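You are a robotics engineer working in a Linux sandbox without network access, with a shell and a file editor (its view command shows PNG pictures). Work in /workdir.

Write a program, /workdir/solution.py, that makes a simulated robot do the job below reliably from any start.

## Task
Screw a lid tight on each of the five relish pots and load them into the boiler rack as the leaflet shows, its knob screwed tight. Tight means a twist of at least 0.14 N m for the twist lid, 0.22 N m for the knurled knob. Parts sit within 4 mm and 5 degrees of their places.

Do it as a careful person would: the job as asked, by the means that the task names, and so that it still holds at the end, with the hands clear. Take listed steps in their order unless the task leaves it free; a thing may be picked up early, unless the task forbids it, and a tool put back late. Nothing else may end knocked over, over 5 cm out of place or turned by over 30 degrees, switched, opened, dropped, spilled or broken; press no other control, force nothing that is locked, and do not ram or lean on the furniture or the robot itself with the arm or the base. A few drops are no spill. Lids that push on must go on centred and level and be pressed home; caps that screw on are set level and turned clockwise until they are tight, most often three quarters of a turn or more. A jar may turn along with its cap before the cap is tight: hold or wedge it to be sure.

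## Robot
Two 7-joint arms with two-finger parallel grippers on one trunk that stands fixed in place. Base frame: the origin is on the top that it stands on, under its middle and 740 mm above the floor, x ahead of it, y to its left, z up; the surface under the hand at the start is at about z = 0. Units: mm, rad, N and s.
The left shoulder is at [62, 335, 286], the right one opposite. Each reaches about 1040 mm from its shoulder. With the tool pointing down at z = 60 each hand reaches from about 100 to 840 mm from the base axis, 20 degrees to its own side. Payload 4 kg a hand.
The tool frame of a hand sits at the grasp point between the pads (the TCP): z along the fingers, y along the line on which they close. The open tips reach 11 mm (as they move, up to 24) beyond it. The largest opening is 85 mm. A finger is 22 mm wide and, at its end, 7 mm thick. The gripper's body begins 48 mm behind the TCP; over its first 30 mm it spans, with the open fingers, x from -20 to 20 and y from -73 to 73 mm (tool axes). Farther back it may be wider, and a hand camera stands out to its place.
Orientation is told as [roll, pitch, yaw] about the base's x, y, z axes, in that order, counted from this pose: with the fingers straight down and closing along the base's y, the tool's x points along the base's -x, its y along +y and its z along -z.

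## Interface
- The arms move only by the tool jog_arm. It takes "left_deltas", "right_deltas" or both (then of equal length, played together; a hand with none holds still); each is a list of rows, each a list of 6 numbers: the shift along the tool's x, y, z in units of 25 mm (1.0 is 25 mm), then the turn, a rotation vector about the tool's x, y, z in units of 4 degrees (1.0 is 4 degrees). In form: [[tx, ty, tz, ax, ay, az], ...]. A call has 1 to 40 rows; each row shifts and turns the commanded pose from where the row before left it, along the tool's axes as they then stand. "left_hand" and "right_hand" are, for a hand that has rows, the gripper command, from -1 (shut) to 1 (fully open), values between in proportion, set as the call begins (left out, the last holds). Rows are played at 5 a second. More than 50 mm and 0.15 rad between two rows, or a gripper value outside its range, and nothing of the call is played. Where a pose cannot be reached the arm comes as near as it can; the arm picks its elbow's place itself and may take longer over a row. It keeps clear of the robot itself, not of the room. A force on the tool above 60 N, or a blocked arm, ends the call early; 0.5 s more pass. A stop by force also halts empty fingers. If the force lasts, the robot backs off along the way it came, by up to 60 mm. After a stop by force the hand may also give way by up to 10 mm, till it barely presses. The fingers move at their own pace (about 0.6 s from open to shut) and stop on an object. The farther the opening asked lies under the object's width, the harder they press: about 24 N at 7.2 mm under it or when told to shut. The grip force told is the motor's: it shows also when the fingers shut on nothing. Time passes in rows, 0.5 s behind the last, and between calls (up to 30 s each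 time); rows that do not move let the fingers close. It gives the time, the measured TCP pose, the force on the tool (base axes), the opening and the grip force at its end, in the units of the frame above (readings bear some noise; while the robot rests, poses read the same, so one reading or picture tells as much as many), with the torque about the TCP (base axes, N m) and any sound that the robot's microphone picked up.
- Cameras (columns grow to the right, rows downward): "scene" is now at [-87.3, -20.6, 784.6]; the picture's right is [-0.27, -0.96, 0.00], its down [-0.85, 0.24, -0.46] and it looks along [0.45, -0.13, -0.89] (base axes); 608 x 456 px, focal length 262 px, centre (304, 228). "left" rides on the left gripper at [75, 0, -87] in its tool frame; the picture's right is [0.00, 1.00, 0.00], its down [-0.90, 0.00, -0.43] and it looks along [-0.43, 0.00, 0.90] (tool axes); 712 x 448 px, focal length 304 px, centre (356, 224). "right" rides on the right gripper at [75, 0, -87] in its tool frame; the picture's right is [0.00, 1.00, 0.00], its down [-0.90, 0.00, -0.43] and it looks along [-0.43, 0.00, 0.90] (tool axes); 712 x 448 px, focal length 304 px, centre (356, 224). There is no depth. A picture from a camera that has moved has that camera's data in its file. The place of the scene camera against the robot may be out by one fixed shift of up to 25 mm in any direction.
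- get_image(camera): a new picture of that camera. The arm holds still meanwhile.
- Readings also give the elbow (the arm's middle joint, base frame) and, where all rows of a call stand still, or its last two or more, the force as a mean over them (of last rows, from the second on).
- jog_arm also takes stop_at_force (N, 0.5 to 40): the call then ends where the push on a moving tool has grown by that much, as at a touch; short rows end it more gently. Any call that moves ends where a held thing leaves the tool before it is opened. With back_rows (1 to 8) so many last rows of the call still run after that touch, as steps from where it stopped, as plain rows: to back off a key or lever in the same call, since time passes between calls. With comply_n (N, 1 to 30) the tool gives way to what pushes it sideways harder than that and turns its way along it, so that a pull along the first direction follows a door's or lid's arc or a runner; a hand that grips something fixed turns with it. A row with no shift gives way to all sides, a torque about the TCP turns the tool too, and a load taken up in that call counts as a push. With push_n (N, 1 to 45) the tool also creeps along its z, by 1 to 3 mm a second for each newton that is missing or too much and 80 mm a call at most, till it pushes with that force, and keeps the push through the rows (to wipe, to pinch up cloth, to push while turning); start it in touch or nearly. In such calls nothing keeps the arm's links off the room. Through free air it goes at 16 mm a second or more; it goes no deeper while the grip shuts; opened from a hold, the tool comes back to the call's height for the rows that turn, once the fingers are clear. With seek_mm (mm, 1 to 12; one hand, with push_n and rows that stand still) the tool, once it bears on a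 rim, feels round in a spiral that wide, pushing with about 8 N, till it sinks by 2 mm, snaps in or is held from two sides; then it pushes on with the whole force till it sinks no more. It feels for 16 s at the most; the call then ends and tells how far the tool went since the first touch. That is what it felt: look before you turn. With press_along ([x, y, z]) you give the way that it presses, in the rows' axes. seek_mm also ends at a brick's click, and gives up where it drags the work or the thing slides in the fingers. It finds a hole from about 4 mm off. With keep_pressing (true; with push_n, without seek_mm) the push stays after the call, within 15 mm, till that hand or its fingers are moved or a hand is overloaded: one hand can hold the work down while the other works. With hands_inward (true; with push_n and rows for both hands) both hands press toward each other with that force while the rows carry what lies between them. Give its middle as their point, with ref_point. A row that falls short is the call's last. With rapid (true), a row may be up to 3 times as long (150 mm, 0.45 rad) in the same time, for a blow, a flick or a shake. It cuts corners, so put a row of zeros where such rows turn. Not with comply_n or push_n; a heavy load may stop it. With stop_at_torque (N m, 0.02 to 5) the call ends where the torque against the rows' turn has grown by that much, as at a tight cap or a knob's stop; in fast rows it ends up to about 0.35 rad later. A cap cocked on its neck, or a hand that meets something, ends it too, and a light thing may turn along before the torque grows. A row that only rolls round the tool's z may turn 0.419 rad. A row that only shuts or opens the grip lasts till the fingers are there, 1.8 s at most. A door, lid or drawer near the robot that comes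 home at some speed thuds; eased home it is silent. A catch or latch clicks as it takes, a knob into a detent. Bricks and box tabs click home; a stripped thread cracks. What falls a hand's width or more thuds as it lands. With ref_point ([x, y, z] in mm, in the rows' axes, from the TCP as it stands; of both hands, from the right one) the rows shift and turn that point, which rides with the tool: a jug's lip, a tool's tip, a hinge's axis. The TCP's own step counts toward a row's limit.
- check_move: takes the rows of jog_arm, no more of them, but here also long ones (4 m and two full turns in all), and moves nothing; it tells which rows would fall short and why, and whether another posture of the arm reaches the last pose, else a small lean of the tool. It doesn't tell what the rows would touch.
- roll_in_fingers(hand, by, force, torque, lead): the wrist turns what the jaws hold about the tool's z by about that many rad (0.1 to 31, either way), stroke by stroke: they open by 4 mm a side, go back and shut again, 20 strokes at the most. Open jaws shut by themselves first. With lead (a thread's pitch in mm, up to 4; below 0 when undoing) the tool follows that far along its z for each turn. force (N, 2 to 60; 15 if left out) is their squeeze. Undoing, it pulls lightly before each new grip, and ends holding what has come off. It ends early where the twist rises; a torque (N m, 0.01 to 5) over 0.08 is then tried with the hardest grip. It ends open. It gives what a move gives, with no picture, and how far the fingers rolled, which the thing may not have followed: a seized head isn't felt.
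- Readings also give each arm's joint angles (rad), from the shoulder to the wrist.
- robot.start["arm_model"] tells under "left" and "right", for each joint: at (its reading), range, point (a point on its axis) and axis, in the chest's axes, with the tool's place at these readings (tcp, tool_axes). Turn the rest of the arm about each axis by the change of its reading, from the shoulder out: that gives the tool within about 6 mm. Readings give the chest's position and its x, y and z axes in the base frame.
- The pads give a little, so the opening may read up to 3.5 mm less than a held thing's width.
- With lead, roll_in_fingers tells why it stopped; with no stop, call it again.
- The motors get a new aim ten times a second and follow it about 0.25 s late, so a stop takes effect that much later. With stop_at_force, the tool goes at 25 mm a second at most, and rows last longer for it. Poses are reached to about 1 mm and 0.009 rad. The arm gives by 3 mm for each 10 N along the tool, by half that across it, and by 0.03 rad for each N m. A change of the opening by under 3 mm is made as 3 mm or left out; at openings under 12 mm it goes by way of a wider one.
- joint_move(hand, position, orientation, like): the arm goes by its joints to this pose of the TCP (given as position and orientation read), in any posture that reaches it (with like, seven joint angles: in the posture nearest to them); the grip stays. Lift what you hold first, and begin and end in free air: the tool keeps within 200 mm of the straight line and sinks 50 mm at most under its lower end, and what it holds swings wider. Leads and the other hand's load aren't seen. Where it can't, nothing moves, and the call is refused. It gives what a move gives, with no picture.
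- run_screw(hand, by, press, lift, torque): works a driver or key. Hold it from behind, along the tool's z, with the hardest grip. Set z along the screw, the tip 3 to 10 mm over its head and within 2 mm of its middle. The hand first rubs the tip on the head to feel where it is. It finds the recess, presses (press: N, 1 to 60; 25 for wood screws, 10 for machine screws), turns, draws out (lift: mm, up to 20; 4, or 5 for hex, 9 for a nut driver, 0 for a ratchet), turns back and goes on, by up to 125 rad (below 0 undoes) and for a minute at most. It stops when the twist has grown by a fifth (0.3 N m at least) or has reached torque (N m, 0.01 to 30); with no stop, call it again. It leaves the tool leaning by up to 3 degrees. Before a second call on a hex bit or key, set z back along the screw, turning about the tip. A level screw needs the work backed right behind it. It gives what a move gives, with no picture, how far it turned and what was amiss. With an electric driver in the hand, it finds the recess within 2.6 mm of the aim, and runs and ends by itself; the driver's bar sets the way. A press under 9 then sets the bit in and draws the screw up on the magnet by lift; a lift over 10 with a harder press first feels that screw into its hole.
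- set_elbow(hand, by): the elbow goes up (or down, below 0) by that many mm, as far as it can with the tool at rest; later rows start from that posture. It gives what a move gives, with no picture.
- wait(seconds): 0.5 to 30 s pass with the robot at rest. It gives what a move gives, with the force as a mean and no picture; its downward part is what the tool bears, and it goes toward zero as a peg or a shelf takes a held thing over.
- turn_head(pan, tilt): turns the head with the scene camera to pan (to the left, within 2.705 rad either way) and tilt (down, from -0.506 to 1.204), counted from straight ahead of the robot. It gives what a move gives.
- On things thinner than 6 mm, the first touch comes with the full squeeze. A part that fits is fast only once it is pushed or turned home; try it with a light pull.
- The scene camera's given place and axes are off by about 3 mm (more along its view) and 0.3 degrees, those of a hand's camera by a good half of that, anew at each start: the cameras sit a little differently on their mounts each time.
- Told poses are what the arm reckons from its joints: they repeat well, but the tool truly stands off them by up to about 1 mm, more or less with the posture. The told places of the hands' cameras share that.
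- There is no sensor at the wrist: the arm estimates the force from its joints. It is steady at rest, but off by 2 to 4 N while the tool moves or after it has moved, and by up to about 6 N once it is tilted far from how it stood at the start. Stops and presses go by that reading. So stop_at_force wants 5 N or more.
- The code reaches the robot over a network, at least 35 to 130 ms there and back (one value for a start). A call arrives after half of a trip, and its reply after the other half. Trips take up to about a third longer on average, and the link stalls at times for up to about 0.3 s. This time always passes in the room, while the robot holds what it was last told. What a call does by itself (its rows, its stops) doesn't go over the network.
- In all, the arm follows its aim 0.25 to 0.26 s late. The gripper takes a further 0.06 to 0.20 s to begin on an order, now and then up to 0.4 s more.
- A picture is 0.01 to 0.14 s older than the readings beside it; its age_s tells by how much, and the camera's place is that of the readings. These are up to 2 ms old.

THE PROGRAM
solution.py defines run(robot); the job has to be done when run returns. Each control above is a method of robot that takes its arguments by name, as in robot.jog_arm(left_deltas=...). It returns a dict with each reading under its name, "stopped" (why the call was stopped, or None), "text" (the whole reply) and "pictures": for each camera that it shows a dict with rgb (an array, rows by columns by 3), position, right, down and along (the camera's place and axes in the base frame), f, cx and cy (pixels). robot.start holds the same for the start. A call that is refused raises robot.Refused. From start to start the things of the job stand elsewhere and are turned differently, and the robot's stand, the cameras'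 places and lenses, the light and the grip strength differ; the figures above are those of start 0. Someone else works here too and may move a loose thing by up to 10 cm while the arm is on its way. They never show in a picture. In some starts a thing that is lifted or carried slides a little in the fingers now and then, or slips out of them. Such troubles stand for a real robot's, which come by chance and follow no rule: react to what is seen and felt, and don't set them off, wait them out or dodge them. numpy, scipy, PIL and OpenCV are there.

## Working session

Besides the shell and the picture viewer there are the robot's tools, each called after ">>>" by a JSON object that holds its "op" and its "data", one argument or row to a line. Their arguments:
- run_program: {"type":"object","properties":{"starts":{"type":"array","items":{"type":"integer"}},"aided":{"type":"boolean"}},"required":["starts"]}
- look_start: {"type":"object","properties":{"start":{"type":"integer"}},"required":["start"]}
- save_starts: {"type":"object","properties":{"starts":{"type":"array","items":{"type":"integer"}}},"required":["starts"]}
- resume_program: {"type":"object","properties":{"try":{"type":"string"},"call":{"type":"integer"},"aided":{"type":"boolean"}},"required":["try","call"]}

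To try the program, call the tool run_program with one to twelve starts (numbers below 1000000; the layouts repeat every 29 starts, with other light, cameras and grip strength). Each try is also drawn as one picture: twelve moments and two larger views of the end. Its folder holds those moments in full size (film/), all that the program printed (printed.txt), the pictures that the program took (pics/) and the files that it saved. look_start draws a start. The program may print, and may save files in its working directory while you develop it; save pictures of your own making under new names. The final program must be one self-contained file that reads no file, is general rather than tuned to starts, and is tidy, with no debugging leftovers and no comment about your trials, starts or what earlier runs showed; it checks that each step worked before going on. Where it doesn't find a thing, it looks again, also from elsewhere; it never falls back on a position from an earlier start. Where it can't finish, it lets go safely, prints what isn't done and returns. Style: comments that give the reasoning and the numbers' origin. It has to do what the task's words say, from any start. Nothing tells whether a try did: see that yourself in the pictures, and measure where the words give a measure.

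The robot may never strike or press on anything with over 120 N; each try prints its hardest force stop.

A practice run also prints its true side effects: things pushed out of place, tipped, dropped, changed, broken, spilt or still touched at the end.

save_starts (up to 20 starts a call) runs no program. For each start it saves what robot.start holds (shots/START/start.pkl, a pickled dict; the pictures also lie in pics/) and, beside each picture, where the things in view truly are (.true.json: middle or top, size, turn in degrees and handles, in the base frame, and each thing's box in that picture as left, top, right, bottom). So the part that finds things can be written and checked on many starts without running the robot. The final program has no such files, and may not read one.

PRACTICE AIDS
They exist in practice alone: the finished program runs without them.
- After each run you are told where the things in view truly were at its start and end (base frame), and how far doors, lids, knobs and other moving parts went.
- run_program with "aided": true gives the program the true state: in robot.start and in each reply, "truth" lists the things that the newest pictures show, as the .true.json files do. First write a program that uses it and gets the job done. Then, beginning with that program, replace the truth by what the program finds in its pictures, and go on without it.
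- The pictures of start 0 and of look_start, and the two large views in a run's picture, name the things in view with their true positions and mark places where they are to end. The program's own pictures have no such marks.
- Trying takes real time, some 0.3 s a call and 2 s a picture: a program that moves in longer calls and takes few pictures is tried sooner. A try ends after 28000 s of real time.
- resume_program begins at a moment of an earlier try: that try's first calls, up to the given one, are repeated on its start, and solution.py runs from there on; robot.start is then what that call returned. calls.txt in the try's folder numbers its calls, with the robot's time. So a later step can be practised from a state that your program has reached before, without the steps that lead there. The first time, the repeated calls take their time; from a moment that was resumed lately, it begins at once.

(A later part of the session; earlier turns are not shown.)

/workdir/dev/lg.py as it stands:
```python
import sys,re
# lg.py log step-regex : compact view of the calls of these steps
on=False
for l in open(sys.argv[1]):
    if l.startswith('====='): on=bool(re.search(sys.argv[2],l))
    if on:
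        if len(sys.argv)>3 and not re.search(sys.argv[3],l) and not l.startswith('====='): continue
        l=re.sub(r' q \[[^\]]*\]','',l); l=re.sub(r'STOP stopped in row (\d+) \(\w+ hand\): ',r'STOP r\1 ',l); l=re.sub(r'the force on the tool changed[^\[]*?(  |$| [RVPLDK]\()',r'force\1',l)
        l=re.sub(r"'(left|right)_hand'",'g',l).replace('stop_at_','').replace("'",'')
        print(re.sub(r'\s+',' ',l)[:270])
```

>>> {"op": "run_program", "data": {
  "starts": [0,16,27,11,2,10],
  "aided": true
}}

```text
start 0: the program ran to its end; ended at 1338 s after 702 calls; force stops 0; side effects: none; picture: runs/024_start0/film.png
truly, at the start (base frame, mm): boiler rack middle [322.0, -142.0, 52.0], turned 90.0 degrees; ring divider middle [282.0, -618.0, 26.0], turned -124.0 degrees; relish pot middle [56.0, 117.0, 34.0], turned 158.0 degrees; relish pot middle [192.0, 95.0, 34.0], turned -95.0 degrees; relish pot middle [216.0, 6.0, 34.0], turned -175.0 degrees; relish pot middle [364.0, 52.0, 34.0], turned 19.0 degrees; relish pot middle [399.0, 172.0, 34.0], turned 111.0 degrees; clamp disc middle [244.0, 269.0, 9.0], turned 6.0 degrees; twist lid middle [165.0, -186.0, 6.0], turned 83.0 degrees; twist lid middle [374.0, -323.0, 6.0], turned -80.0 degrees; twist lid middle [84.0, -219.0, 6.0], turned 166.0 degrees; twist lid middle [248.0, -360.0, 6.0], turned 116.0 degrees; knurled knob middle [376.0, -448.0, 17.0], turned 135.0 degrees; leaflet middle [559.0, -183.0, 133.0], turned -96.0 degrees
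truly, at the end (base frame, mm): boiler rack middle [323.0, -143.0, 52.0], turned 90.0 degrees; ring divider middle [319.0, -146.0, 30.0], turned -55.0 degrees; relish pot middle [380.0, -145.0, 38.0], turned 76.0 degrees; relish pot middle [278.0, -176.0, 38.0], turned -129.0 degrees; relish pot middle [341.0, -89.0, 38.0], turned -151.0 degrees; relish pot middle [278.0, -110.0, 38.0], turned -34.0 degrees; relish pot middle [341.0, -197.0, 38.0], turned 109.0 degrees; clamp disc middle [323.0, -143.0, 84.0], turned -36.0 degrees; twist lid middle [380.0, -145.0, 69.0], turned 79.0 degrees; twist lid middle [341.0, -89.0, 69.0], turned 59.0 degrees; twist lid middle [278.0, -110.0, 69.0], turned -92.0 degrees; twist lid middle [341.0, -197.0, 69.0], turned 75.0 degrees; twist lid middle [278.0, -176.0, 69.0], turned 47.0 degrees; knurled knob middle [323.0, -143.0, 110.0], turned -73.0 degrees; pressing board middle [370.0, 700.0, 15.0], turned -98.0 degrees
putting a closed pot back: the closed pot does not show in its place
The rack is loaded.

start 16: the program ran to its end; ended at 1147 s after 601 calls; force stops 0; side effects: none; picture: runs/024_start16/film.png
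truly, at the start (base frame, mm): boiler rack middle [470.0, -50.0, 52.0], turned 0.0 degrees; ring divider middle [900.0, -216.0, 26.0], turned -70.0 degrees; relish pot middle [302.0, -164.0, 34.0], turned -158.0 degrees; relish pot middle [516.0, 111.0, 34.0], turned -135.0 degrees; relish pot middle [61.0, -106.0, 34.0], turned 169.0 degrees; relish pot middle [281.0, 19.0, 34.0], turned -96.0 degrees; relish pot middle [236.0, -288.0, 34.0], turned -69.0 degrees; clamp disc middle [148.0, 73.0, 9.0], turned -171.0 degrees; twist lid middle [701.0, -41.0, 6.0], turned 65.0 degrees; twist lid middle [497.0, -205.0, 6.0], turned 107.0 degrees; twist lid middle [833.0, -18.0, 6.0], turned -125.0 degrees; twist lid middle [665.0, -211.0, 6.0], turned 141.0 degrees; twist lid middle [635.0, 114.0, 6.0], turned 2.0 degrees; knurled knob middle [884.0, 111.0, 17.0], turned -162.0 degrees; leaflet middle [480.0, 287.0, 133.0], turned -5.0 degrees
truly, at the end (base frame, mm): boiler rack middle [471.0, -50.0, 52.0], turned 0.0 degrees; ring divider middle [472.0, -55.0, 30.0], turned -1.0 degrees; relish pot middle [505.0, -4.0, 38.0], turned -128.0 degrees; relish pot middle [524.0, -69.0, 38.0], turned -176.0 degrees; relish pot middle [470.0, -105.0, 38.0], turned 179.0 degrees; relish pot middle [439.0, -3.0, 38.0], turned -20.0 degrees; relish pot middle [417.0, -66.0, 38.0], turned -55.0 degrees; clamp disc middle [472.0, -50.0, 84.0], turned 145.0 degrees; twist lid middle [439.0, -3.0, 69.0], turned -20.0 degrees; twist lid middle [524.0, -69.0, 69.0], turned 52.0 degrees; twist lid middle [470.0, -105.0, 69.0], turned 123.0 degrees; twist lid middle [417.0, -66.0, 69.0], turned 56.0 degrees; twist lid middle [505.0, -4.0, 69.0], turned -93.0 degrees; knurled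 knob middle [471.0, -50.0, 110.0], turned -93.0 degrees; leaflet middle [480.0, 287.0, 133.0], turned -5.0 degrees
The rack is loaded.

start 27: the program ran to its end; ended at 1124 s after 767 calls; force stops 0; side effects: none; picture: runs/024_start27/film.png
truly, at the start (base frame, mm): boiler rack middle [275.0, -17.0, 52.0], turned -97.0 degrees; ring divider middle [444.0, -432.0, 26.0], turned 129.0 degrees; relish pot middle [382.0, 208.0, 34.0], turned -89.0 degrees; relish pot middle [263.0, 148.0, 34.0], turned -80.0 degrees; relish pot middle [160.0, 308.0, 34.0], turned 108.0 degrees; relish pot middle [294.0, 292.0, 34.0], turned 100.0 degrees; relish pot middle [495.0, 245.0, 34.0], turned -122.0 degrees; clamp disc middle [464.0, 392.0, 9.0], turned 25.0 degrees; twist lid middle [225.0, -339.0, 6.0], turned 179.0 degrees; twist lid middle [149.0, -273.0, 6.0], turned -85.0 degrees; twist lid middle [263.0, -180.0, 6.0], turned -108.0 degrees; twist lid middle [400.0, -199.0, 6.0], turned -76.0 degrees; twist lid middle [96.0, -73.0, 6.0], turned -108.0 degrees; knurled knob middle [431.0, -108.0, 17.0], turned 166.0 degrees; leaflet middle [638.0, -30.0, 133.0], turned -94.0 degrees
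truly, at the end (base frame, mm): boiler rack middle [276.0, -16.0, 52.0], turned -97.0 degrees; ring divider middle [274.0, -11.0, 30.0], turned -171.0 degrees; relish pot middle [221.0, -9.0, 38.0], turned -67.0 degrees; relish pot middle [266.0, 39.0, 38.0], turned -107.0 degrees; relish pot middle [325.0, 10.0, 38.0], turned 115.0 degrees; relish pot middle [251.0, -66.0, 38.0], turned 8.0 degrees; relish pot middle [312.0, -66.0, 53.0], turned -156.0 degrees; clamp disc middle [464.0, 392.0, 9.0], turned 25.0 degrees; twist lid middle [225.0, -339.0, 6.0], turned 179.0 degrees; twist lid middle [308.0, -79.0, 81.0], turned -139.0 degrees; twist lid middle [266.0, 39.0, 69.0], turned -134.0 degrees; twist lid middle [251.0, -66.0, 69.0], turned -118.0 degrees; twist lid middle [221.0, -9.0, 69.0], turned 147.0 degrees; knurled knob middle [431.0, -108.0, 17.0], turned 166.0 degrees
lifting a pot to tighten its lid: the left arm stopped in row 6 (left hand): the held thing left the tool; the commanded pose is now the measured one
setting the pots: could not get hold of a closed pot
setting the pots: could not get hold of a closed pot
setting the pots: could not get hold of a closed pot
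setting the pots: could not get hold of a closed pot
setting the pots: could not get hold of a closed pot
setting the pots: could not get hold of a closed pot
setting the pots: could not get hold of a closed pot
setting the pots: could not get hold of a closed pot
Not done: setting the pots, setting the lids, setting the disc, setting the knob, tightening the knob

start 11: the program ran to its end; ended at 1453 s after 790 calls; force stops 0; side effects: none; picture: runs/024_start11/film.png
truly, at the start (base frame, mm): boiler rack middle [265.0, -98.0, 52.0], turned -89.0 degrees; ring divider middle [144.0, -538.0, 26.0], turned 64.0 degrees; relish pot middle [207.0, 81.0, 34.0], turned 86.0 degrees; relish pot middle [181.0, 306.0, 34.0], turned -68.0 degrees; relish pot middle [464.0, -90.0, 34.0], turned 82.0 degrees; relish pot middle [253.0, 162.0, 34.0], turned 7.0 degrees; relish pot middle [339.0, 83.0, 34.0], turned -56.0 degrees; clamp disc middle [309.0, 303.0, 9.0], turned -94.0 degrees; twist lid middle [221.0, -280.0, 6.0], turned 90.0 degrees; twist lid middle [320.0, -265.0, 6.0], turned 50.0 degrees; twist lid middle [426.0, -279.0, 6.0], turned -130.0 degrees; twist lid middle [377.0, -410.0, 6.0], turned 58.0 degrees; twist lid middle [41.0, -190.0, 6.0], turned -15.0 degrees; knurled knob middle [336.0, -519.0, 17.0], turned 78.0 degrees; leaflet middle [627.0, -200.0, 133.0], turned -87.0 degrees
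truly, at the end (base frame, mm): boiler rack middle [265.0, -97.0, 52.0], turned -89.0 degrees; ring divider middle [262.0, -92.0, 30.0], turned -161.0 degrees; relish pot middle [209.0, -97.0, 38.0], turned 28.0 degrees; relish pot middle [246.0, -44.0, 38.0], turned 34.0 degrees; relish pot middle [311.0, -129.0, 38.0], turned 41.0 degrees; relish pot middle [308.0, -63.0, 38.0], turned -74.0 degrees; relish pot middle [249.0, -150.0, 38.0], turned -4.0 degrees; clamp disc middle [265.0, -97.0, 84.0], turned -153.0 degrees; twist lid middle [249.0, -150.0, 69.0], turned -5.0 degrees; twist lid middle [209.0, -97.0, 69.0], turned 36.0 degrees; twist lid middle [311.0, -129.0, 69.0], turned -174.0 degrees; twist lid middle [246.0, -44.0, 69.0], turned 9.0 degrees; twist lid middle [308.0, -63.0, 69.0], turned -131.0 degrees; knurled knob middle [265.0, -97.0, 110.0], turned -97.0 degrees
setting the pots: the left arm stopped in row 5 (left hand): the held thing left the tool; the commanded pose is now the measured one
The rack is loaded.

start 2: the program ran to its end; ended at 1068 s after 563 calls; force stops 0; side effects: none; picture: runs/024_start2/film.png
truly, at the start (base frame, mm): boiler rack middle [530.0, 50.0, 52.0], turned 180.0 degrees; ring divider middle [144.0, 145.0, 26.0], turned 90.0 degrees; relish pot middle [763.0, 295.0, 34.0], turned 140.0 degrees; relish pot middle [644.0, 207.0, 34.0], turned 14.0 degrees; relish pot middle [957.0, 224.0, 34.0], turned 8.0 degrees; relish pot middle [729.0, -119.0, 34.0], turned -17.0 degrees; relish pot middle [787.0, 56.0, 34.0], turned -83.0 degrees; clamp disc middle [964.0, -162.0, 9.0], turned 158.0 degrees; twist lid middle [505.0, 249.0, 6.0], turned -118.0 degrees; twist lid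 middle [457.0, -92.0, 6.0], turned 75.0 degrees; twist lid middle [591.0, -111.0, 6.0], turned -69.0 degrees; twist lid middle [272.0, 166.0, 6.0], turned 100.0 degrees; twist lid middle [192.0, -134.0, 6.0], turned -101.0 degrees; knurled knob middle [292.0, 42.0, 17.0], turned -90.0 degrees; leaflet middle [460.0, -266.0, 133.0], turned 179.0 degrees
truly, at the end (base frame, mm): boiler rack middle [530.0, 50.0, 52.0], turned 180.0 degrees; ring divider middle [534.0, 46.0, 30.0], turned 36.0 degrees; relish pot middle [478.0, 68.0, 38.0], turned 149.0 degrees; relish pot middle [564.0, 5.0, 38.0], turned -16.0 degrees; relish pot middle [498.0, 5.0, 38.0], turned -96.0 degrees; relish pot middle [531.0, 107.0, 38.0], turned 66.0 degrees; relish pot middle [584.0, 67.0, 38.0], turned -34.0 degrees; clamp disc middle [530.0, 49.0, 84.0], turned 168.0 degrees; twist lid middle [531.0, 107.0, 69.0], turned 163.0 degrees; twist lid middle [564.0, 5.0, 69.0], turned -21.0 degrees; twist lid middle [584.0, 67.0, 69.0], turned 152.0 degrees; twist lid middle [478.0, 68.0, 69.0], turned 36.0 degrees; twist lid middle [498.0, 5.0, 69.0], turned -117.0 degrees; knurled knob middle [530.0, 50.0, 110.0], turned 34.0 degrees; leaflet middle [460.0, -266.0, 133.0], turned 179.0 degrees
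The rack is loaded.

start 10: the program ran to its end; ended at 1141 s after 625 calls; force stops 0; side effects: none; picture: runs/024_start10/film.png
truly, at the start (base frame, mm): boiler rack middle [499.0, -189.0, 52.0], turned 17.0 degrees; ring divider middle [956.0, -89.0, 26.0], turned -92.0 degrees; relish pot middle [485.0, 0.0, 34.0], turned 103.0 degrees; relish pot middle [77.0, -70.0, 34.0], turned 8.0 degrees; relish pot middle [387.0, -15.0, 34.0], turned 9.0 degrees; relish pot middle [177.0, -295.0, 34.0], turned -90.0 degrees; relish pot middle [272.0, -212.0, 34.0], turned 42.0 degrees; clamp disc middle [221.0, 65.0, 9.0], turned 40.0 degrees; twist lid middle [685.0, -267.0, 6.0], turned 142.0 degrees; twist lid middle [785.0, -223.0, 6.0], turned -48.0 degrees; twist lid middle [585.0, 16.0, 6.0], turned -11.0 degrees; twist lid middle [678.0, -144.0, 6.0], turned 90.0 degrees; twist lid middle [752.0, -106.0, 6.0], turned 102.0 degrees; knurled knob middle [751.0, 23.0, 17.0], turned -25.0 degrees; leaflet middle [580.0, 211.0, 133.0], turned -5.0 degrees
truly, at the end (base frame, mm): boiler rack middle [499.0, -190.0, 52.0], turned 17.0 degrees; ring divider middle [495.0, -193.0, 30.0], turned -55.0 degrees; relish pot middle [555.0, -192.0, 38.0], turned 81.0 degrees; relish pot middle [455.0, -222.0, 38.0], turned 145.0 degrees; relish pot middle [515.0, -244.0, 38.0], turned -95.0 degrees; relish pot middle [456.0, -157.0, 38.0], turned -100.0 degrees; relish pot middle [519.0, -137.0, 38.0], turned 102.0 degrees; clamp disc middle [499.0, -190.0, 84.0], turned -9.0 degrees; twist lid middle [515.0, -244.0, 69.0], turned 72.0 degrees; twist lid middle [455.0, -222.0, 69.0], turned -112.0 degrees; twist lid middle [519.0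, -137.0, 69.0], turned -54.0 degrees; twist lid middle [555.0, -192.0, 69.0], turned -12.0 degrees; twist lid middle [456.0, -157.0, 69.0], turned 45.0 degrees; knurled knob middle [499.0, -190.0, 110.0], turned 62.0 degrees; leaflet middle [580.0, 211.0, 133.0], turned -5.0 degrees
The rack is loaded.
```

```bash
cd /workdir && grep -n "=====\|>>>" runs/024_start27/log.txt | cut -c1-150 | tail -50; ls runs/024_start27 runs/024_start27/film
```

```text
35:===== setting the divider call 35 real 103 cpu 9
58:===== turning the divider call 53 real 180 cpu 11
61:===== setting the pots call 54 real 181 cpu 11
85:===== setting the pots call 74 real 242 cpu 12
106:===== setting the pots call 90 real 290 cpu 14
130:===== setting the pots call 109 real 349 cpu 15
154:===== setting the pots call 128 real 415 cpu 16
177:===== setting the lids call 147 real 484 cpu 18
202:===== lifting a pot to tighten its lid call 168 real 571 cpu 19
212:===== tightening a lid call 176 real 598 cpu 20
228:===== putting a closed pot back call 193 real 664 cpu 20
240:===== setting the lids call 201 real 702 cpu 21
266:===== lifting a pot to tighten its lid call 224 real 800 cpu 23
276:===== tightening a lid call 232 real 830 cpu 23
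294:===== putting a closed pot back call 251 real 905 cpu 24
306:===== setting the lids call 259 real 941 cpu 24
330:===== lifting a pot to tighten its lid call 280 real 1030 cpu 26
340:===== tightening a lid call 288 real 1060 cpu 26
357:===== putting a closed pot back call 306 real 1130 cpu 27
370:===== setting the lids call 315 real 1172 cpu 27
417:===== lifting a pot to tighten its lid call 358 real 1379 cpu 30
427:>>> lifting a pot to tighten its lid: the left arm stopped in row 6 (left hand): the held thing left the tool; the commanded pose is now the measu
428:===== clearing up call 366 real 1404 cpu 30
442:===== setting the pots call 372 real 1413 cpu 31
476:>>> setting the pots: could not get hold of a closed pot
477:===== clearing up call 414 real 1479 cpu 37
491:===== setting the pots call 421 real 1494 cpu 38
525:>>> setting the pots: could not get hold of a closed pot
526:===== clearing up call 463 real 1548 cpu 45
540:===== setting the pots call 470 real 1559 cpu 45
574:>>> setting the pots: could not get hold of a closed pot
575:===== clearing up call 512 real 1619 cpu 52
589:===== setting the pots call 519 real 1632 cpu 53
623:>>> setting the pots: could not get hold of a closed pot
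624:===== clearing up call 561 real 1692 cpu 59
638:===== setting the pots call 568 real 1707 cpu 60
672:>>> setting the pots: could not get hold of a closed pot
673:===== clearing up call 610 real 1768 cpu 67
687:===== setting the pots call 617 real 1781 cpu 68
721:>>> setting the pots: could not get hold of a closed pot
722:===== clearing up call 659 real 1849 cpu 76
736:===== setting the pots call 666 real 1866 cpu 76
770:>>> setting the pots: could not get hold of a closed pot
771:===== clearing up call 708 real 1946 cpu 84
785:===== setting the pots call 715 real 1964 cpu 85
819:>>> setting the pots: could not get hold of a closed pot
820:===== clearing up call 757 real 2041 cpu 93
834:===== setting the pots call 764 real 2058 cpu 94
836:>>> Not done: setting the pots, setting the lids, setting the disc, setting the knob, tightening the knob
837:===== end call 766 real 2068 cpu 94
runs/024_start27:
calls.txt
film
film.png
log.txt
pics
pics.jsonl
printed.txt
solution.py

runs/024_start27/film:
00_0s.png
01_271s.png
02_750s.png
03_850s.png
04_899s.png
05_949s.png
06_991s.png
07_1029s.png
08_1046s.png
09_1079s.png
10_1096s.png
11_1124s.png
```

View /workdir/runs/024_start27/film.png

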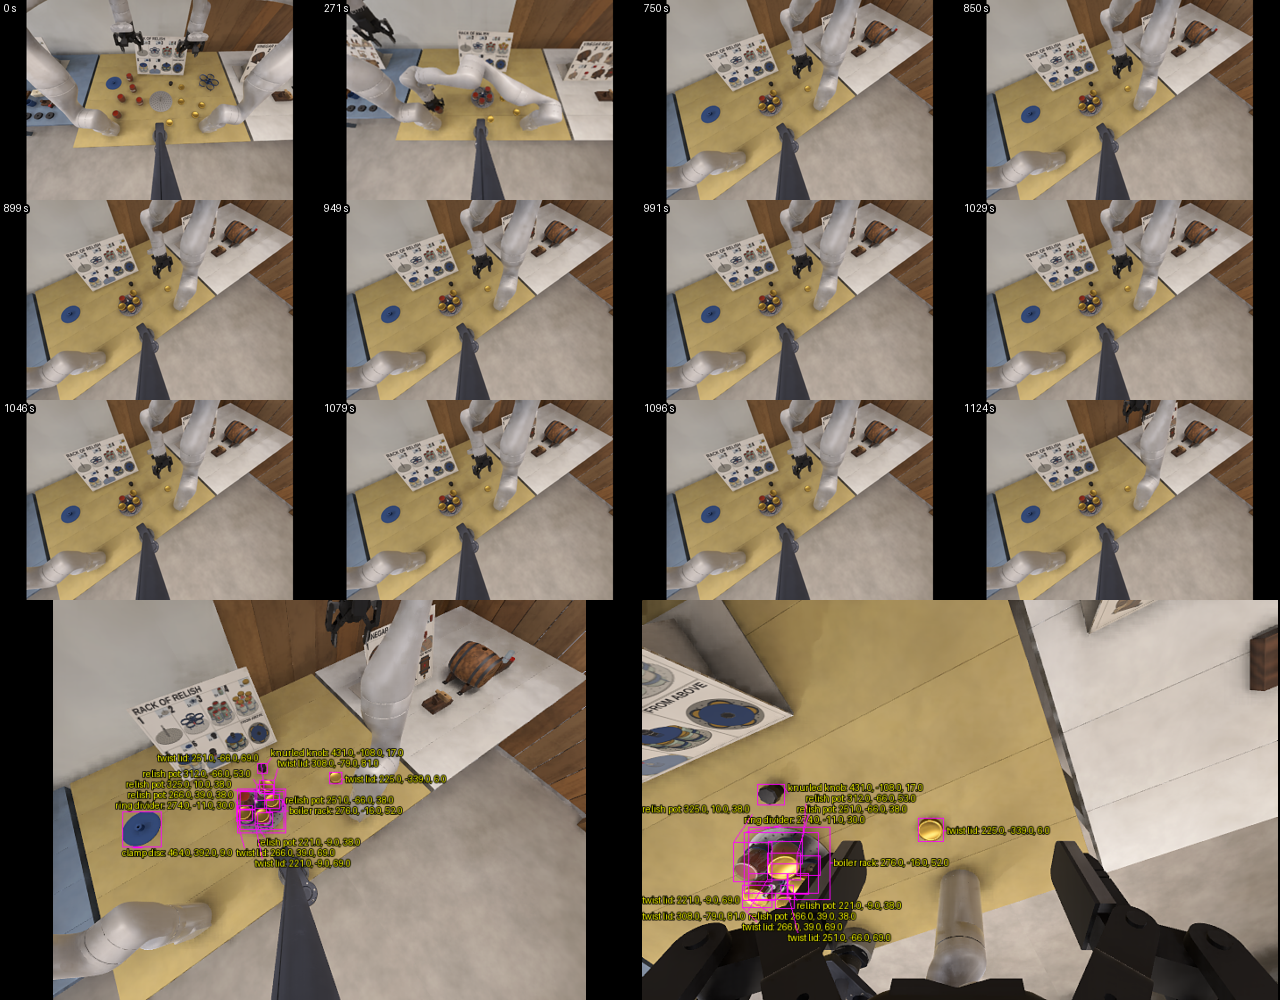

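```bash
cd /workdir && sed -n 370,492p runs/024_start27/log.txt > /tmp/l.txt; python dev/lg.py /tmp/l.txt "." | cut -c1-250 | head -100
```

```text
===== setting the lids call 315 real 1172 cpu 27 
317 611.9 r set_lid/fetch/pick/travel/take_way dz79 a30 {g: 1.0} [209.2, -233.4, 138.0] F [0.7, -1.0, -0.4] Tz 0.06 w 84.7 0.1 
318 PIC right set_lid/fetch/pick/look 
 MEAS lid True like 3.16 moved [0.0, 0.0] err [0.5, 0.2, 0.0] yaw -85.0 tilt 0.0 
319 614.2 r set_lid/fetch/pick/go dz106 a-0 {g: 0.6} [164.1, -263.1, 47.7] F [-0.5, -1.7, 0.4] Tz 0.01 w 68.0 0.0 L(149,-273,0 y-85 t0) 
320 PIC right set_lid/fetch/pick/look 
 MEAS lid True like 2.91 moved [-0.2, 0.0] err [0.2, 0.2, 0.0] yaw -85.0 tilt 0.0 
321 616.6 r set_lid/fetch/pick/take_hold/feel dz25 a-0 {force: 7} [153.6, -269.7, 26.1] F [0.3, -1.1, 0.1] Tz 0.15 w 68.0 0.1 L(149,-273,0 y-85 t0) 
322 618.5 r set_lid/fetch/pick/take_hold/grip dz0 a0 {g: -1.0} [153.7, -269.8, 26.2] F [0.5, -1.0, 0.3] Tz 0.13 w 52.4 41.0 L(149,-273,0 y-85 t0) 
323 620.2 r set_lid/fetch/pick/go dz-13 a-0 [154.6, -270.0, 41.0] F [0.3, -1.6, 0.0] Tz 0.2 w 52.4 42.3 L(149,-273,15 y-85 t0) 
325 623.8 r lid/fetch/put_down/travel/take_way dz-33 a4 [185.8, -210.8, 45.9] F [1.7, -0.4, 0.0] Tz 0.11 w 52.4 41.4 L(180,-214,19 y-88 t1) 
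326 624.9 r set_e ut_down/travel/take_way/lift_elbow dz0 a0 {by: 300} [185.9, -210.6, 46.0] F [0.0, -0.5, 0.2] Tz 0.29 w 52.4 41.9 [right hand out of reach, approached as far as the arm can: row 1] L(181,-214,20 y-88 t1) 
327 PIC right set_lid/fetch/put_down 
 LOAD lid True slid [0.0, 0.0, 0.0] err [1.3, 0.8, -0.2] yaw -88.0 tilt 1.0 
328 628.3 r set_lid/fetch/put_down/feel dz21 a0 {force: 7} [186.8, -210.9, 26.1] F [0.6, -0.5, 1.1] Tz 0.27 w 52.4 41.6 STOP r12 force L(181,-214,0 y-89 t0) 
329 629.7 r set_lid/fetch/put_down/let_go/grip dz0 a0 {g: 0.6} [186.7, -210.9, 26.1] F [0.3, -0.5, 0.5] Tz 0.27 w 68.0 0.1 L(181,-214,0 y-89 t0) 
330 631.5 r set_lid/fetch/put_down/go dz-90 a0 [225.4, -189.6, 104.5] F [1.1, -2.0, 1.0] Tz 0.07 w 68.0 0.0 
332 636.5 r id/fetch/pick/travel/park/take_way dz-328 a51 [403.7, -489.6, 400.1] F [-0.5, -1.3, 0.6] Tz 0.31 w 68.0 0.0 
334 643.4 l set_lid/fetch/pick/travel/take_way dz246 a102 [183.2, -214.0, 153.2] F [0.6, -0.6, 1.2] Tz 0.14 w 85.1 0.1 
335 PIC left set_lid/fetch/pick/look 
 MEAS lid True like 3.20 moved [0.0, 0.0] err [0.1, -0.4, 0.0] yaw -89.0 tilt 0.0 
336 645.5 l set_lid/fetch/pick/go dz108 a0 {g: 0.6} [182.1, -214.3, 44.7] F [0.8, 0.4, 2.0] Tz 0.18 w 68.4 0.1 L(181,-214,0 y-89 t0) 
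337 646.7 l set_lid/fetch/pick/go dz-0 a-0 [182.1, -214.3, 44.8] F [0.8, 0.5, 2.1] Tz 0.19 w 68.4 0.1 L(181,-214,0 y-89 t0) 
338 648.0 l set_lid/fetch/pick/go dz-0 a-0 [182.1, -214.3, 44.8] F [0.6, -0.6, 1.8] Tz 0.22 w 68.4 0.1 L(181,-214,0 y-89 t0) 
339 649.2 l set_lid/fetch/pick/go dz-0 a0 [182.1, -214.2, 44.8] F [0.7, -0.9, 2.0] Tz 0.2 w 68.4 0.1 L(181,-214,0 y-89 t0) 
340 PIC left set_lid/fetch/pick/look 
 MEAS lid True like 3.26 moved [0.0, -0.6] err [0.1, -1.0, 0.0] yaw -89.0 tilt 0.0 
341 651.4 l set_lid/fetch/pick/take_hold/feel dz21 a0 {force: 7} [181.0, -215.0, 24.3] F [0.5, -0.2, 1.9] Tz 0.37 w 68.4 0.0 L(181,-214,0 y-89 t0) 
342 652.8 l set_lid/fetch/pick/take_hold/grip dz0 a0 {g: -1.0} [181.1, -215.1, 24.6] F [-0.2, -0.2, 2.4] Tz 0.18 w 51.7 41.9 L(181,-213,0 y-89 t0) 
343 654.5 l set_lid/fetch/pick/go dz-15 a-0 [181.0, -214.1, 39.2] F [0.0, -1.0, 2.6] Tz -0.02 w 51.7 41.5 L(181,-213,15 y-89 t0) 
345 660.4 l set_lid/bring/travel/take_way dz-166 a-114 [317.8, -53.7, 205.0] F [-1.0, -1.5, 0.1] Tz 0.21 w 51.7 41.6 
346 PIC left set_lid/bring/look_at_rack/look 
 LOAD lid True slid [0.0, 0.0, 0.0] err [1.2, 0.9, -0.6] yaw 25.0 tilt 0.0 
 RACK True [0.46, 0.45] moved [-1.1, -1.9] err [-0.4, -1.6, 0.0] yaw -97.0 tilt 0.0 
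 MEAS pot True like 1.36 moved [-0.2, -1.4] err [-0.0, -1.6, -0.0] yaw -154.0 tilt 0.0 
347 662.7 l set_lid/insert/go dz101 a0 [316.0, -57.1, 104.0] F [0.2, -1.0, 1.8] Tz 0.2 w 51.7 41.3 P(316,-56,4 y-154 t0) L(315,-58,79 y25 t0) 
348 664.0 l set_lid/insert/go dz0 a0 [316.8, -57.3, 104.2] F [-0.1, -1.4, 1.6] Tz 0.08 w 51.7 41.6 P(316,-56,4 y-154 t0) L(316,-58,80 y25 t0) 
349 665.2 l set_lid/insert/go dz0 a0 [316.8, -57.3, 104.2] F [0.1, -1.8, 2.6] Tz 0.12 w 51.7 42.2 P(316,-56,4 y-154 t0) L(316,-58,80 y25 t0) 
350 666.4 l set_lid/insert/go dz0 a-0 [316.8, -57.3, 104.2] F [0.1, -1.7, 2.6] Tz 0.13 w 51.7 41.2 P(316,-56,4 y-154 t0) L(316,-58,80 y25 t0) 
351 668.5 l set_lid/insert/feel dz16 a0 {force: 7} [316.1, -57.0, 96.2] F [1.8, 0.0, 0.6] Tz 0.02 w 51.7 41.3 STOP r7 force P(316,-56,4 y-154 t0) L(315,-58,71 y25 t1) 
352 685.7 l set_lid/insert/press dz0 a0 {push_n: 8, seek_mm: 3} [316.6, -56.3, 90.0] F [2.9, -0.1, 10.2] Tz 0.04 w 51.7 41.6 [the left tool went since the first touch: [-0.6, -0.5, -3.7]] P(315,-57,4 y-145 t0) L(315,-57,66 y24 t0) 
353 686.7 l set_lid/insert/feel dz2 a0 {force: 7} [316.6, -56.3, 89.9] F [3.3, 1.0, 12.6] Tz -0.03 w 51.7 42.3 P(315,-57,4 y-145 t0) L(315,-57,66 y24 t0) 
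354 688.4 l set_lid/press dz0 a0 {push_n: 6} [316.5, -56.2, 90.0] F [3.1, -0.6, 6.9] Tz 0.0 w 51.7 41.9 P(315,-57,4 y-145 t0) L(315,-57,66 y24 t0) 
355 693.5 l set_lid/spin dz0 a170 {push_n: 6} [314.7, -54.3, 87.6] F [1.0, 0.1, 6.1] Tz 0.16 w 51.7 42.2 P(315,-53,4 y-162 t1) L(316,-53,63 y-146 t1) 
356 694.3 l set_lid/ease dz-2 a0 [314.9, -54.2, 87.7] F [1.4, -0.7, 1.8] Tz 0.05 w 51.7 42.0 P(315,-53,4 y-162 t1) L(316,-53,63 y-146 t1) 
357 695.6 l set_lid/grip dz0 a0 {g: 0.41} [314.0, -54.3, 87.4] F [0.3, -0.7, 1.5] Tz 0.04 w 60.7 0.0 P(315,-53,4 y-162 t0) L(315,-53,63 y-146 t0) 
358 697.4 l set_lid/go dz-97 a0 [314.5, -54.2, 184.0] F [0.0, 1.6, 2.7] Tz -0.09 w 60.7 0.2 
===== lifting a pot to tighten its lid call 358 real 1379 cpu 30 
360 702.0 l lift_out/travel/take_way dz-5 a-90 [315.8, -57.9, 189.6] F [1.8, 1.2, 0.1] Tz 0.1 w 60.7 0.1 
361 PIC left lift_out/look_at_rack/look 
 RACK True [0.41, 0.41] moved [-0.4, 0.6] err [-0.8, -1.1, 0.0] yaw -97.0 tilt 0.0 
 MEAS closed pot True like 2.97 moved [-1.1, 3.0] err [-0.5, -1.0, -0.0] yaw -162.0 tilt 0.0 
362 704.1 l lift_out/go dz88 a-0 [314.1, -53.7, 101.1] F [0.8, -1.6, 2.2] Tz -0.04 w 60.7 0.1 P(315,-53,4 y-162 t0) L(315,-53,63 y-146 t0) 
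363 706.1 l lift_out/take_hold/feel dz24 a0 {force: 7} [314.5, -53.9, 76.5] F [0.9, -0.6, 2.9] Tz 0.06 w 60.7 0.0 P(315,-53,4 y-162 t0) L(315,-53,63 y-146 t0) 
364 707.9 l lift_out/take_hold/grip dz0 a0 {g: -1.0} [314.7, -54.0, 77.0] F [0.4, -0.5, 2.4] Tz 0.09 w 51.7 41.9 P(314,-53,4 y-162 t1) L(314,-54,63 y-145 t1) 
365 710.1 l lift_out/go dz-40 a0 [314.4, -53.6, 117.5] F [0.7, -0.9, -1.6] Tz -0.01 w 51.7 41.5 P(314,-53,44 y-162 t1) L(314,-53,104 y-145 t1) 
366 711.7 l lift_out/go dz-98 a-0 [314.6, -52.8, 215.2] F [0.6, -0.2, 2.5] Tz 0.13 w 0.0 33.6 STOP r6 the held thing left the tool; the commanded pose is now the measured one 
>>> lifting a pot to tighten its lid: the left arm stopped in row 6 (left hand): the held thing left the tool; the commanded pose is now the measured one 
===== clearing up call 366 real 1404 cpu 30 
367 713.0 l recover/grip dz0 a0 {g: -0.81} [314.5, -52.9, 215.2] F [0.5, -0.5, 2.6] Tz 0.12 w 7.9 0.0 
368 714.6 l recover/grip dz0 a0 {g: 1.0} [314.5, -52.8, 215.1] F [0.7, -0.5, 2.5] Tz 0.12 w 85.1 0.0 
369 PIC left recover/look 
371 717.0 l recover/take_stock/travel/take_way dz15 a13 [275.1, -16.9, 199.9] F [-0.6, -2.4, 2.6] Tz 0.2 w 85.1 0.0 
372 PIC left recover/take_stock/look_at_rack/look 
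 RACK True [0.42, 0.43] moved [0.2, -0.2] err [-0.6, -1.3, 0.0] yaw -97.0 tilt 0.0 
 MEAS pot False like 0.00 moved [0.0, 0.0] err [-0.1, -1.1, -0.0] yaw -107.0 tilt 0.0 
 MEAS pot False like 0.00 moved [0.0, 0.0] err [-1.0, -0.2, -0.0] yaw -67.0 tilt 0.0 
 MEAS pot False like 0.00 moved [0.0, 0.0] err [-0.4, -1.5, -0.0] yaw 8.0 tilt 0.0 
 MEAS pot False like 0.19 moved [0.0, 0.0] err [3.5, 9.7, -2.0] yaw -156.0 tilt 26.0 
 MEAS closed pot False like 0.05 moved [0.0, 0.0] err [3.5, 9.7, -2.0] yaw -156.0 tilt 26.0 
 MEAS closed pot False like 0.00 moved [0.0, 0.0] err [-0.0, -1.2, -0.0] yaw 115.0 tilt 0.0 
 MEAS disc False like 0.01 moved [0.0, 0.0] err [-188.6, -409.3, 75.0] yaw 25.0 tilt 0.0 
===== setting the pots call 372 real 1413 cpu 31 
373 718.9 r turn_ set_pot/fetch/search/from_head dz0 a0 {pan: -0.6, tilt: 1.15} [403.8, -489.6, 400.1] F [-0.5, -1.3, 0.7] Tz 0.32 w 68.0 0.0 
374 PIC scene set_pot/fetch/search/from_head 
376 724.9 l ot/fetch/pick/travel/park/take_way dz-200 a-83 [404.3, 490.2, 400.2] F [-0.6, -1.2, 3.1] Tz 0.1 w 85.1 0.1 
378 728.7 r set_pot/fetch/pick/travel/take_way dz227 a-29 {g: 1.0} [248.9, -313.7, 197.6] F [0.8, -0.7, 0.7] Tz 0.15 w 84.7 0.1 
379 PIC right set_pot/fetch/pick/look 
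380 730.1 r turn_ set_pot/fetch/search/from_head dz0 a0 {pan: -0.6, tilt: 1.15} [249.0, -313.7, 197.6] F [0.8, -0.7, 0.7] Tz 0.15 w 84.7 0.0 
381 PIC scene set_pot/fetch/search/from_head 
383 732.7 r set_pot/fetch/pick/travel/take_way dz-0 a-0 [249.0, -313.7, 197.6] F [0.7, -0.6, 0.7] Tz 0.16 w 84.7 0.0 
384 PIC right set_pot/fetch/pick/look 
385 734.2 r turn_ set_pot/fetch/search/from_head dz0 a0 {pan: -0.6, tilt: 1.15} [249.0, -313.7, 197.6] F [0.7, -0.6, 0.7] Tz 0.16 w 84.7 0.1 
386 PIC scene set_pot/fetch/search/from_head 
388 736.9 r set_pot/fetch/pick/travel/take_way dz-0 a-0 [249.0, -313.7, 197.6] F [0.8, -0.6, 0.8] Tz 0.16 w 84.7 0.1 
389 PIC right set_pot/fetch/pick/look 
390 738.3 r turn_ set_pot/fetch/search/from_head dz0 a0 {pan: -0.6, tilt: 1.15} [249.0, -313.7, 197.6] F [0.7, -0.7, 0.8] Tz 0.15 w 84.7 0.1 
391 PIC scene set_pot/fetch/search/from_head 
393 740.9 r set_pot/fetch/pick/travel/take_way dz-0 a-0 [249.0, -313.8, 197.6] F [0.7, -0.7, 0.8] Tz 0.16 w 84.7 0.0 
394 PIC right set_pot/fetch/pick/look 
395 742.3 r turn_ set_pot/fetch/search/from_head dz0 a0 {pan: -0.6, tilt: 1.15} [249.0, -313.7, 197.6] F [0.7, -0.7, 0.8] Tz 0.16 w 84.7 0.0 
396 PIC scene set_pot/fetch/search/from_head 
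398 744.9 r set_pot/fetch/pick/travel/take_way dz-0 a-0 [248.9, -313.8, 198.7] F [0.2, 0.0, 0.1] Tz 0.31 w 84.7 0.0 
399 PIC right set_pot/fetch/pick/look 
400 746.3 r turn_ set_pot/fetch/search/from_head dz0 a0 {pan: -0.6, tilt: 1.15} [248.9, -313.8, 198.7] F [0.2, 0.0, 0.1] Tz 0.3 w 84.7 0.1 
401 PIC scene set_pot/fetch/search/from_head 
403 748.9 r set_pot/fetch/pick/travel/take_way dz0 a0 [248.9, -313.8, 198.7] F [0.5, -1.0, 0.3] Tz 0.16 w 84.7 0.1 
404 PIC right set_pot/fetch/pick/look 
405 750.4 r turn_ set_pot/fetch/search/from_head dz0 a0 {pan: -0.6, tilt: 1.15} [248.9, -313.8, 198.7] F [0.4, -1.0, 0.3] Tz 0.16 w 84.7 0.1 
406 PIC scene set_pot/fetch/search/from_head 
```

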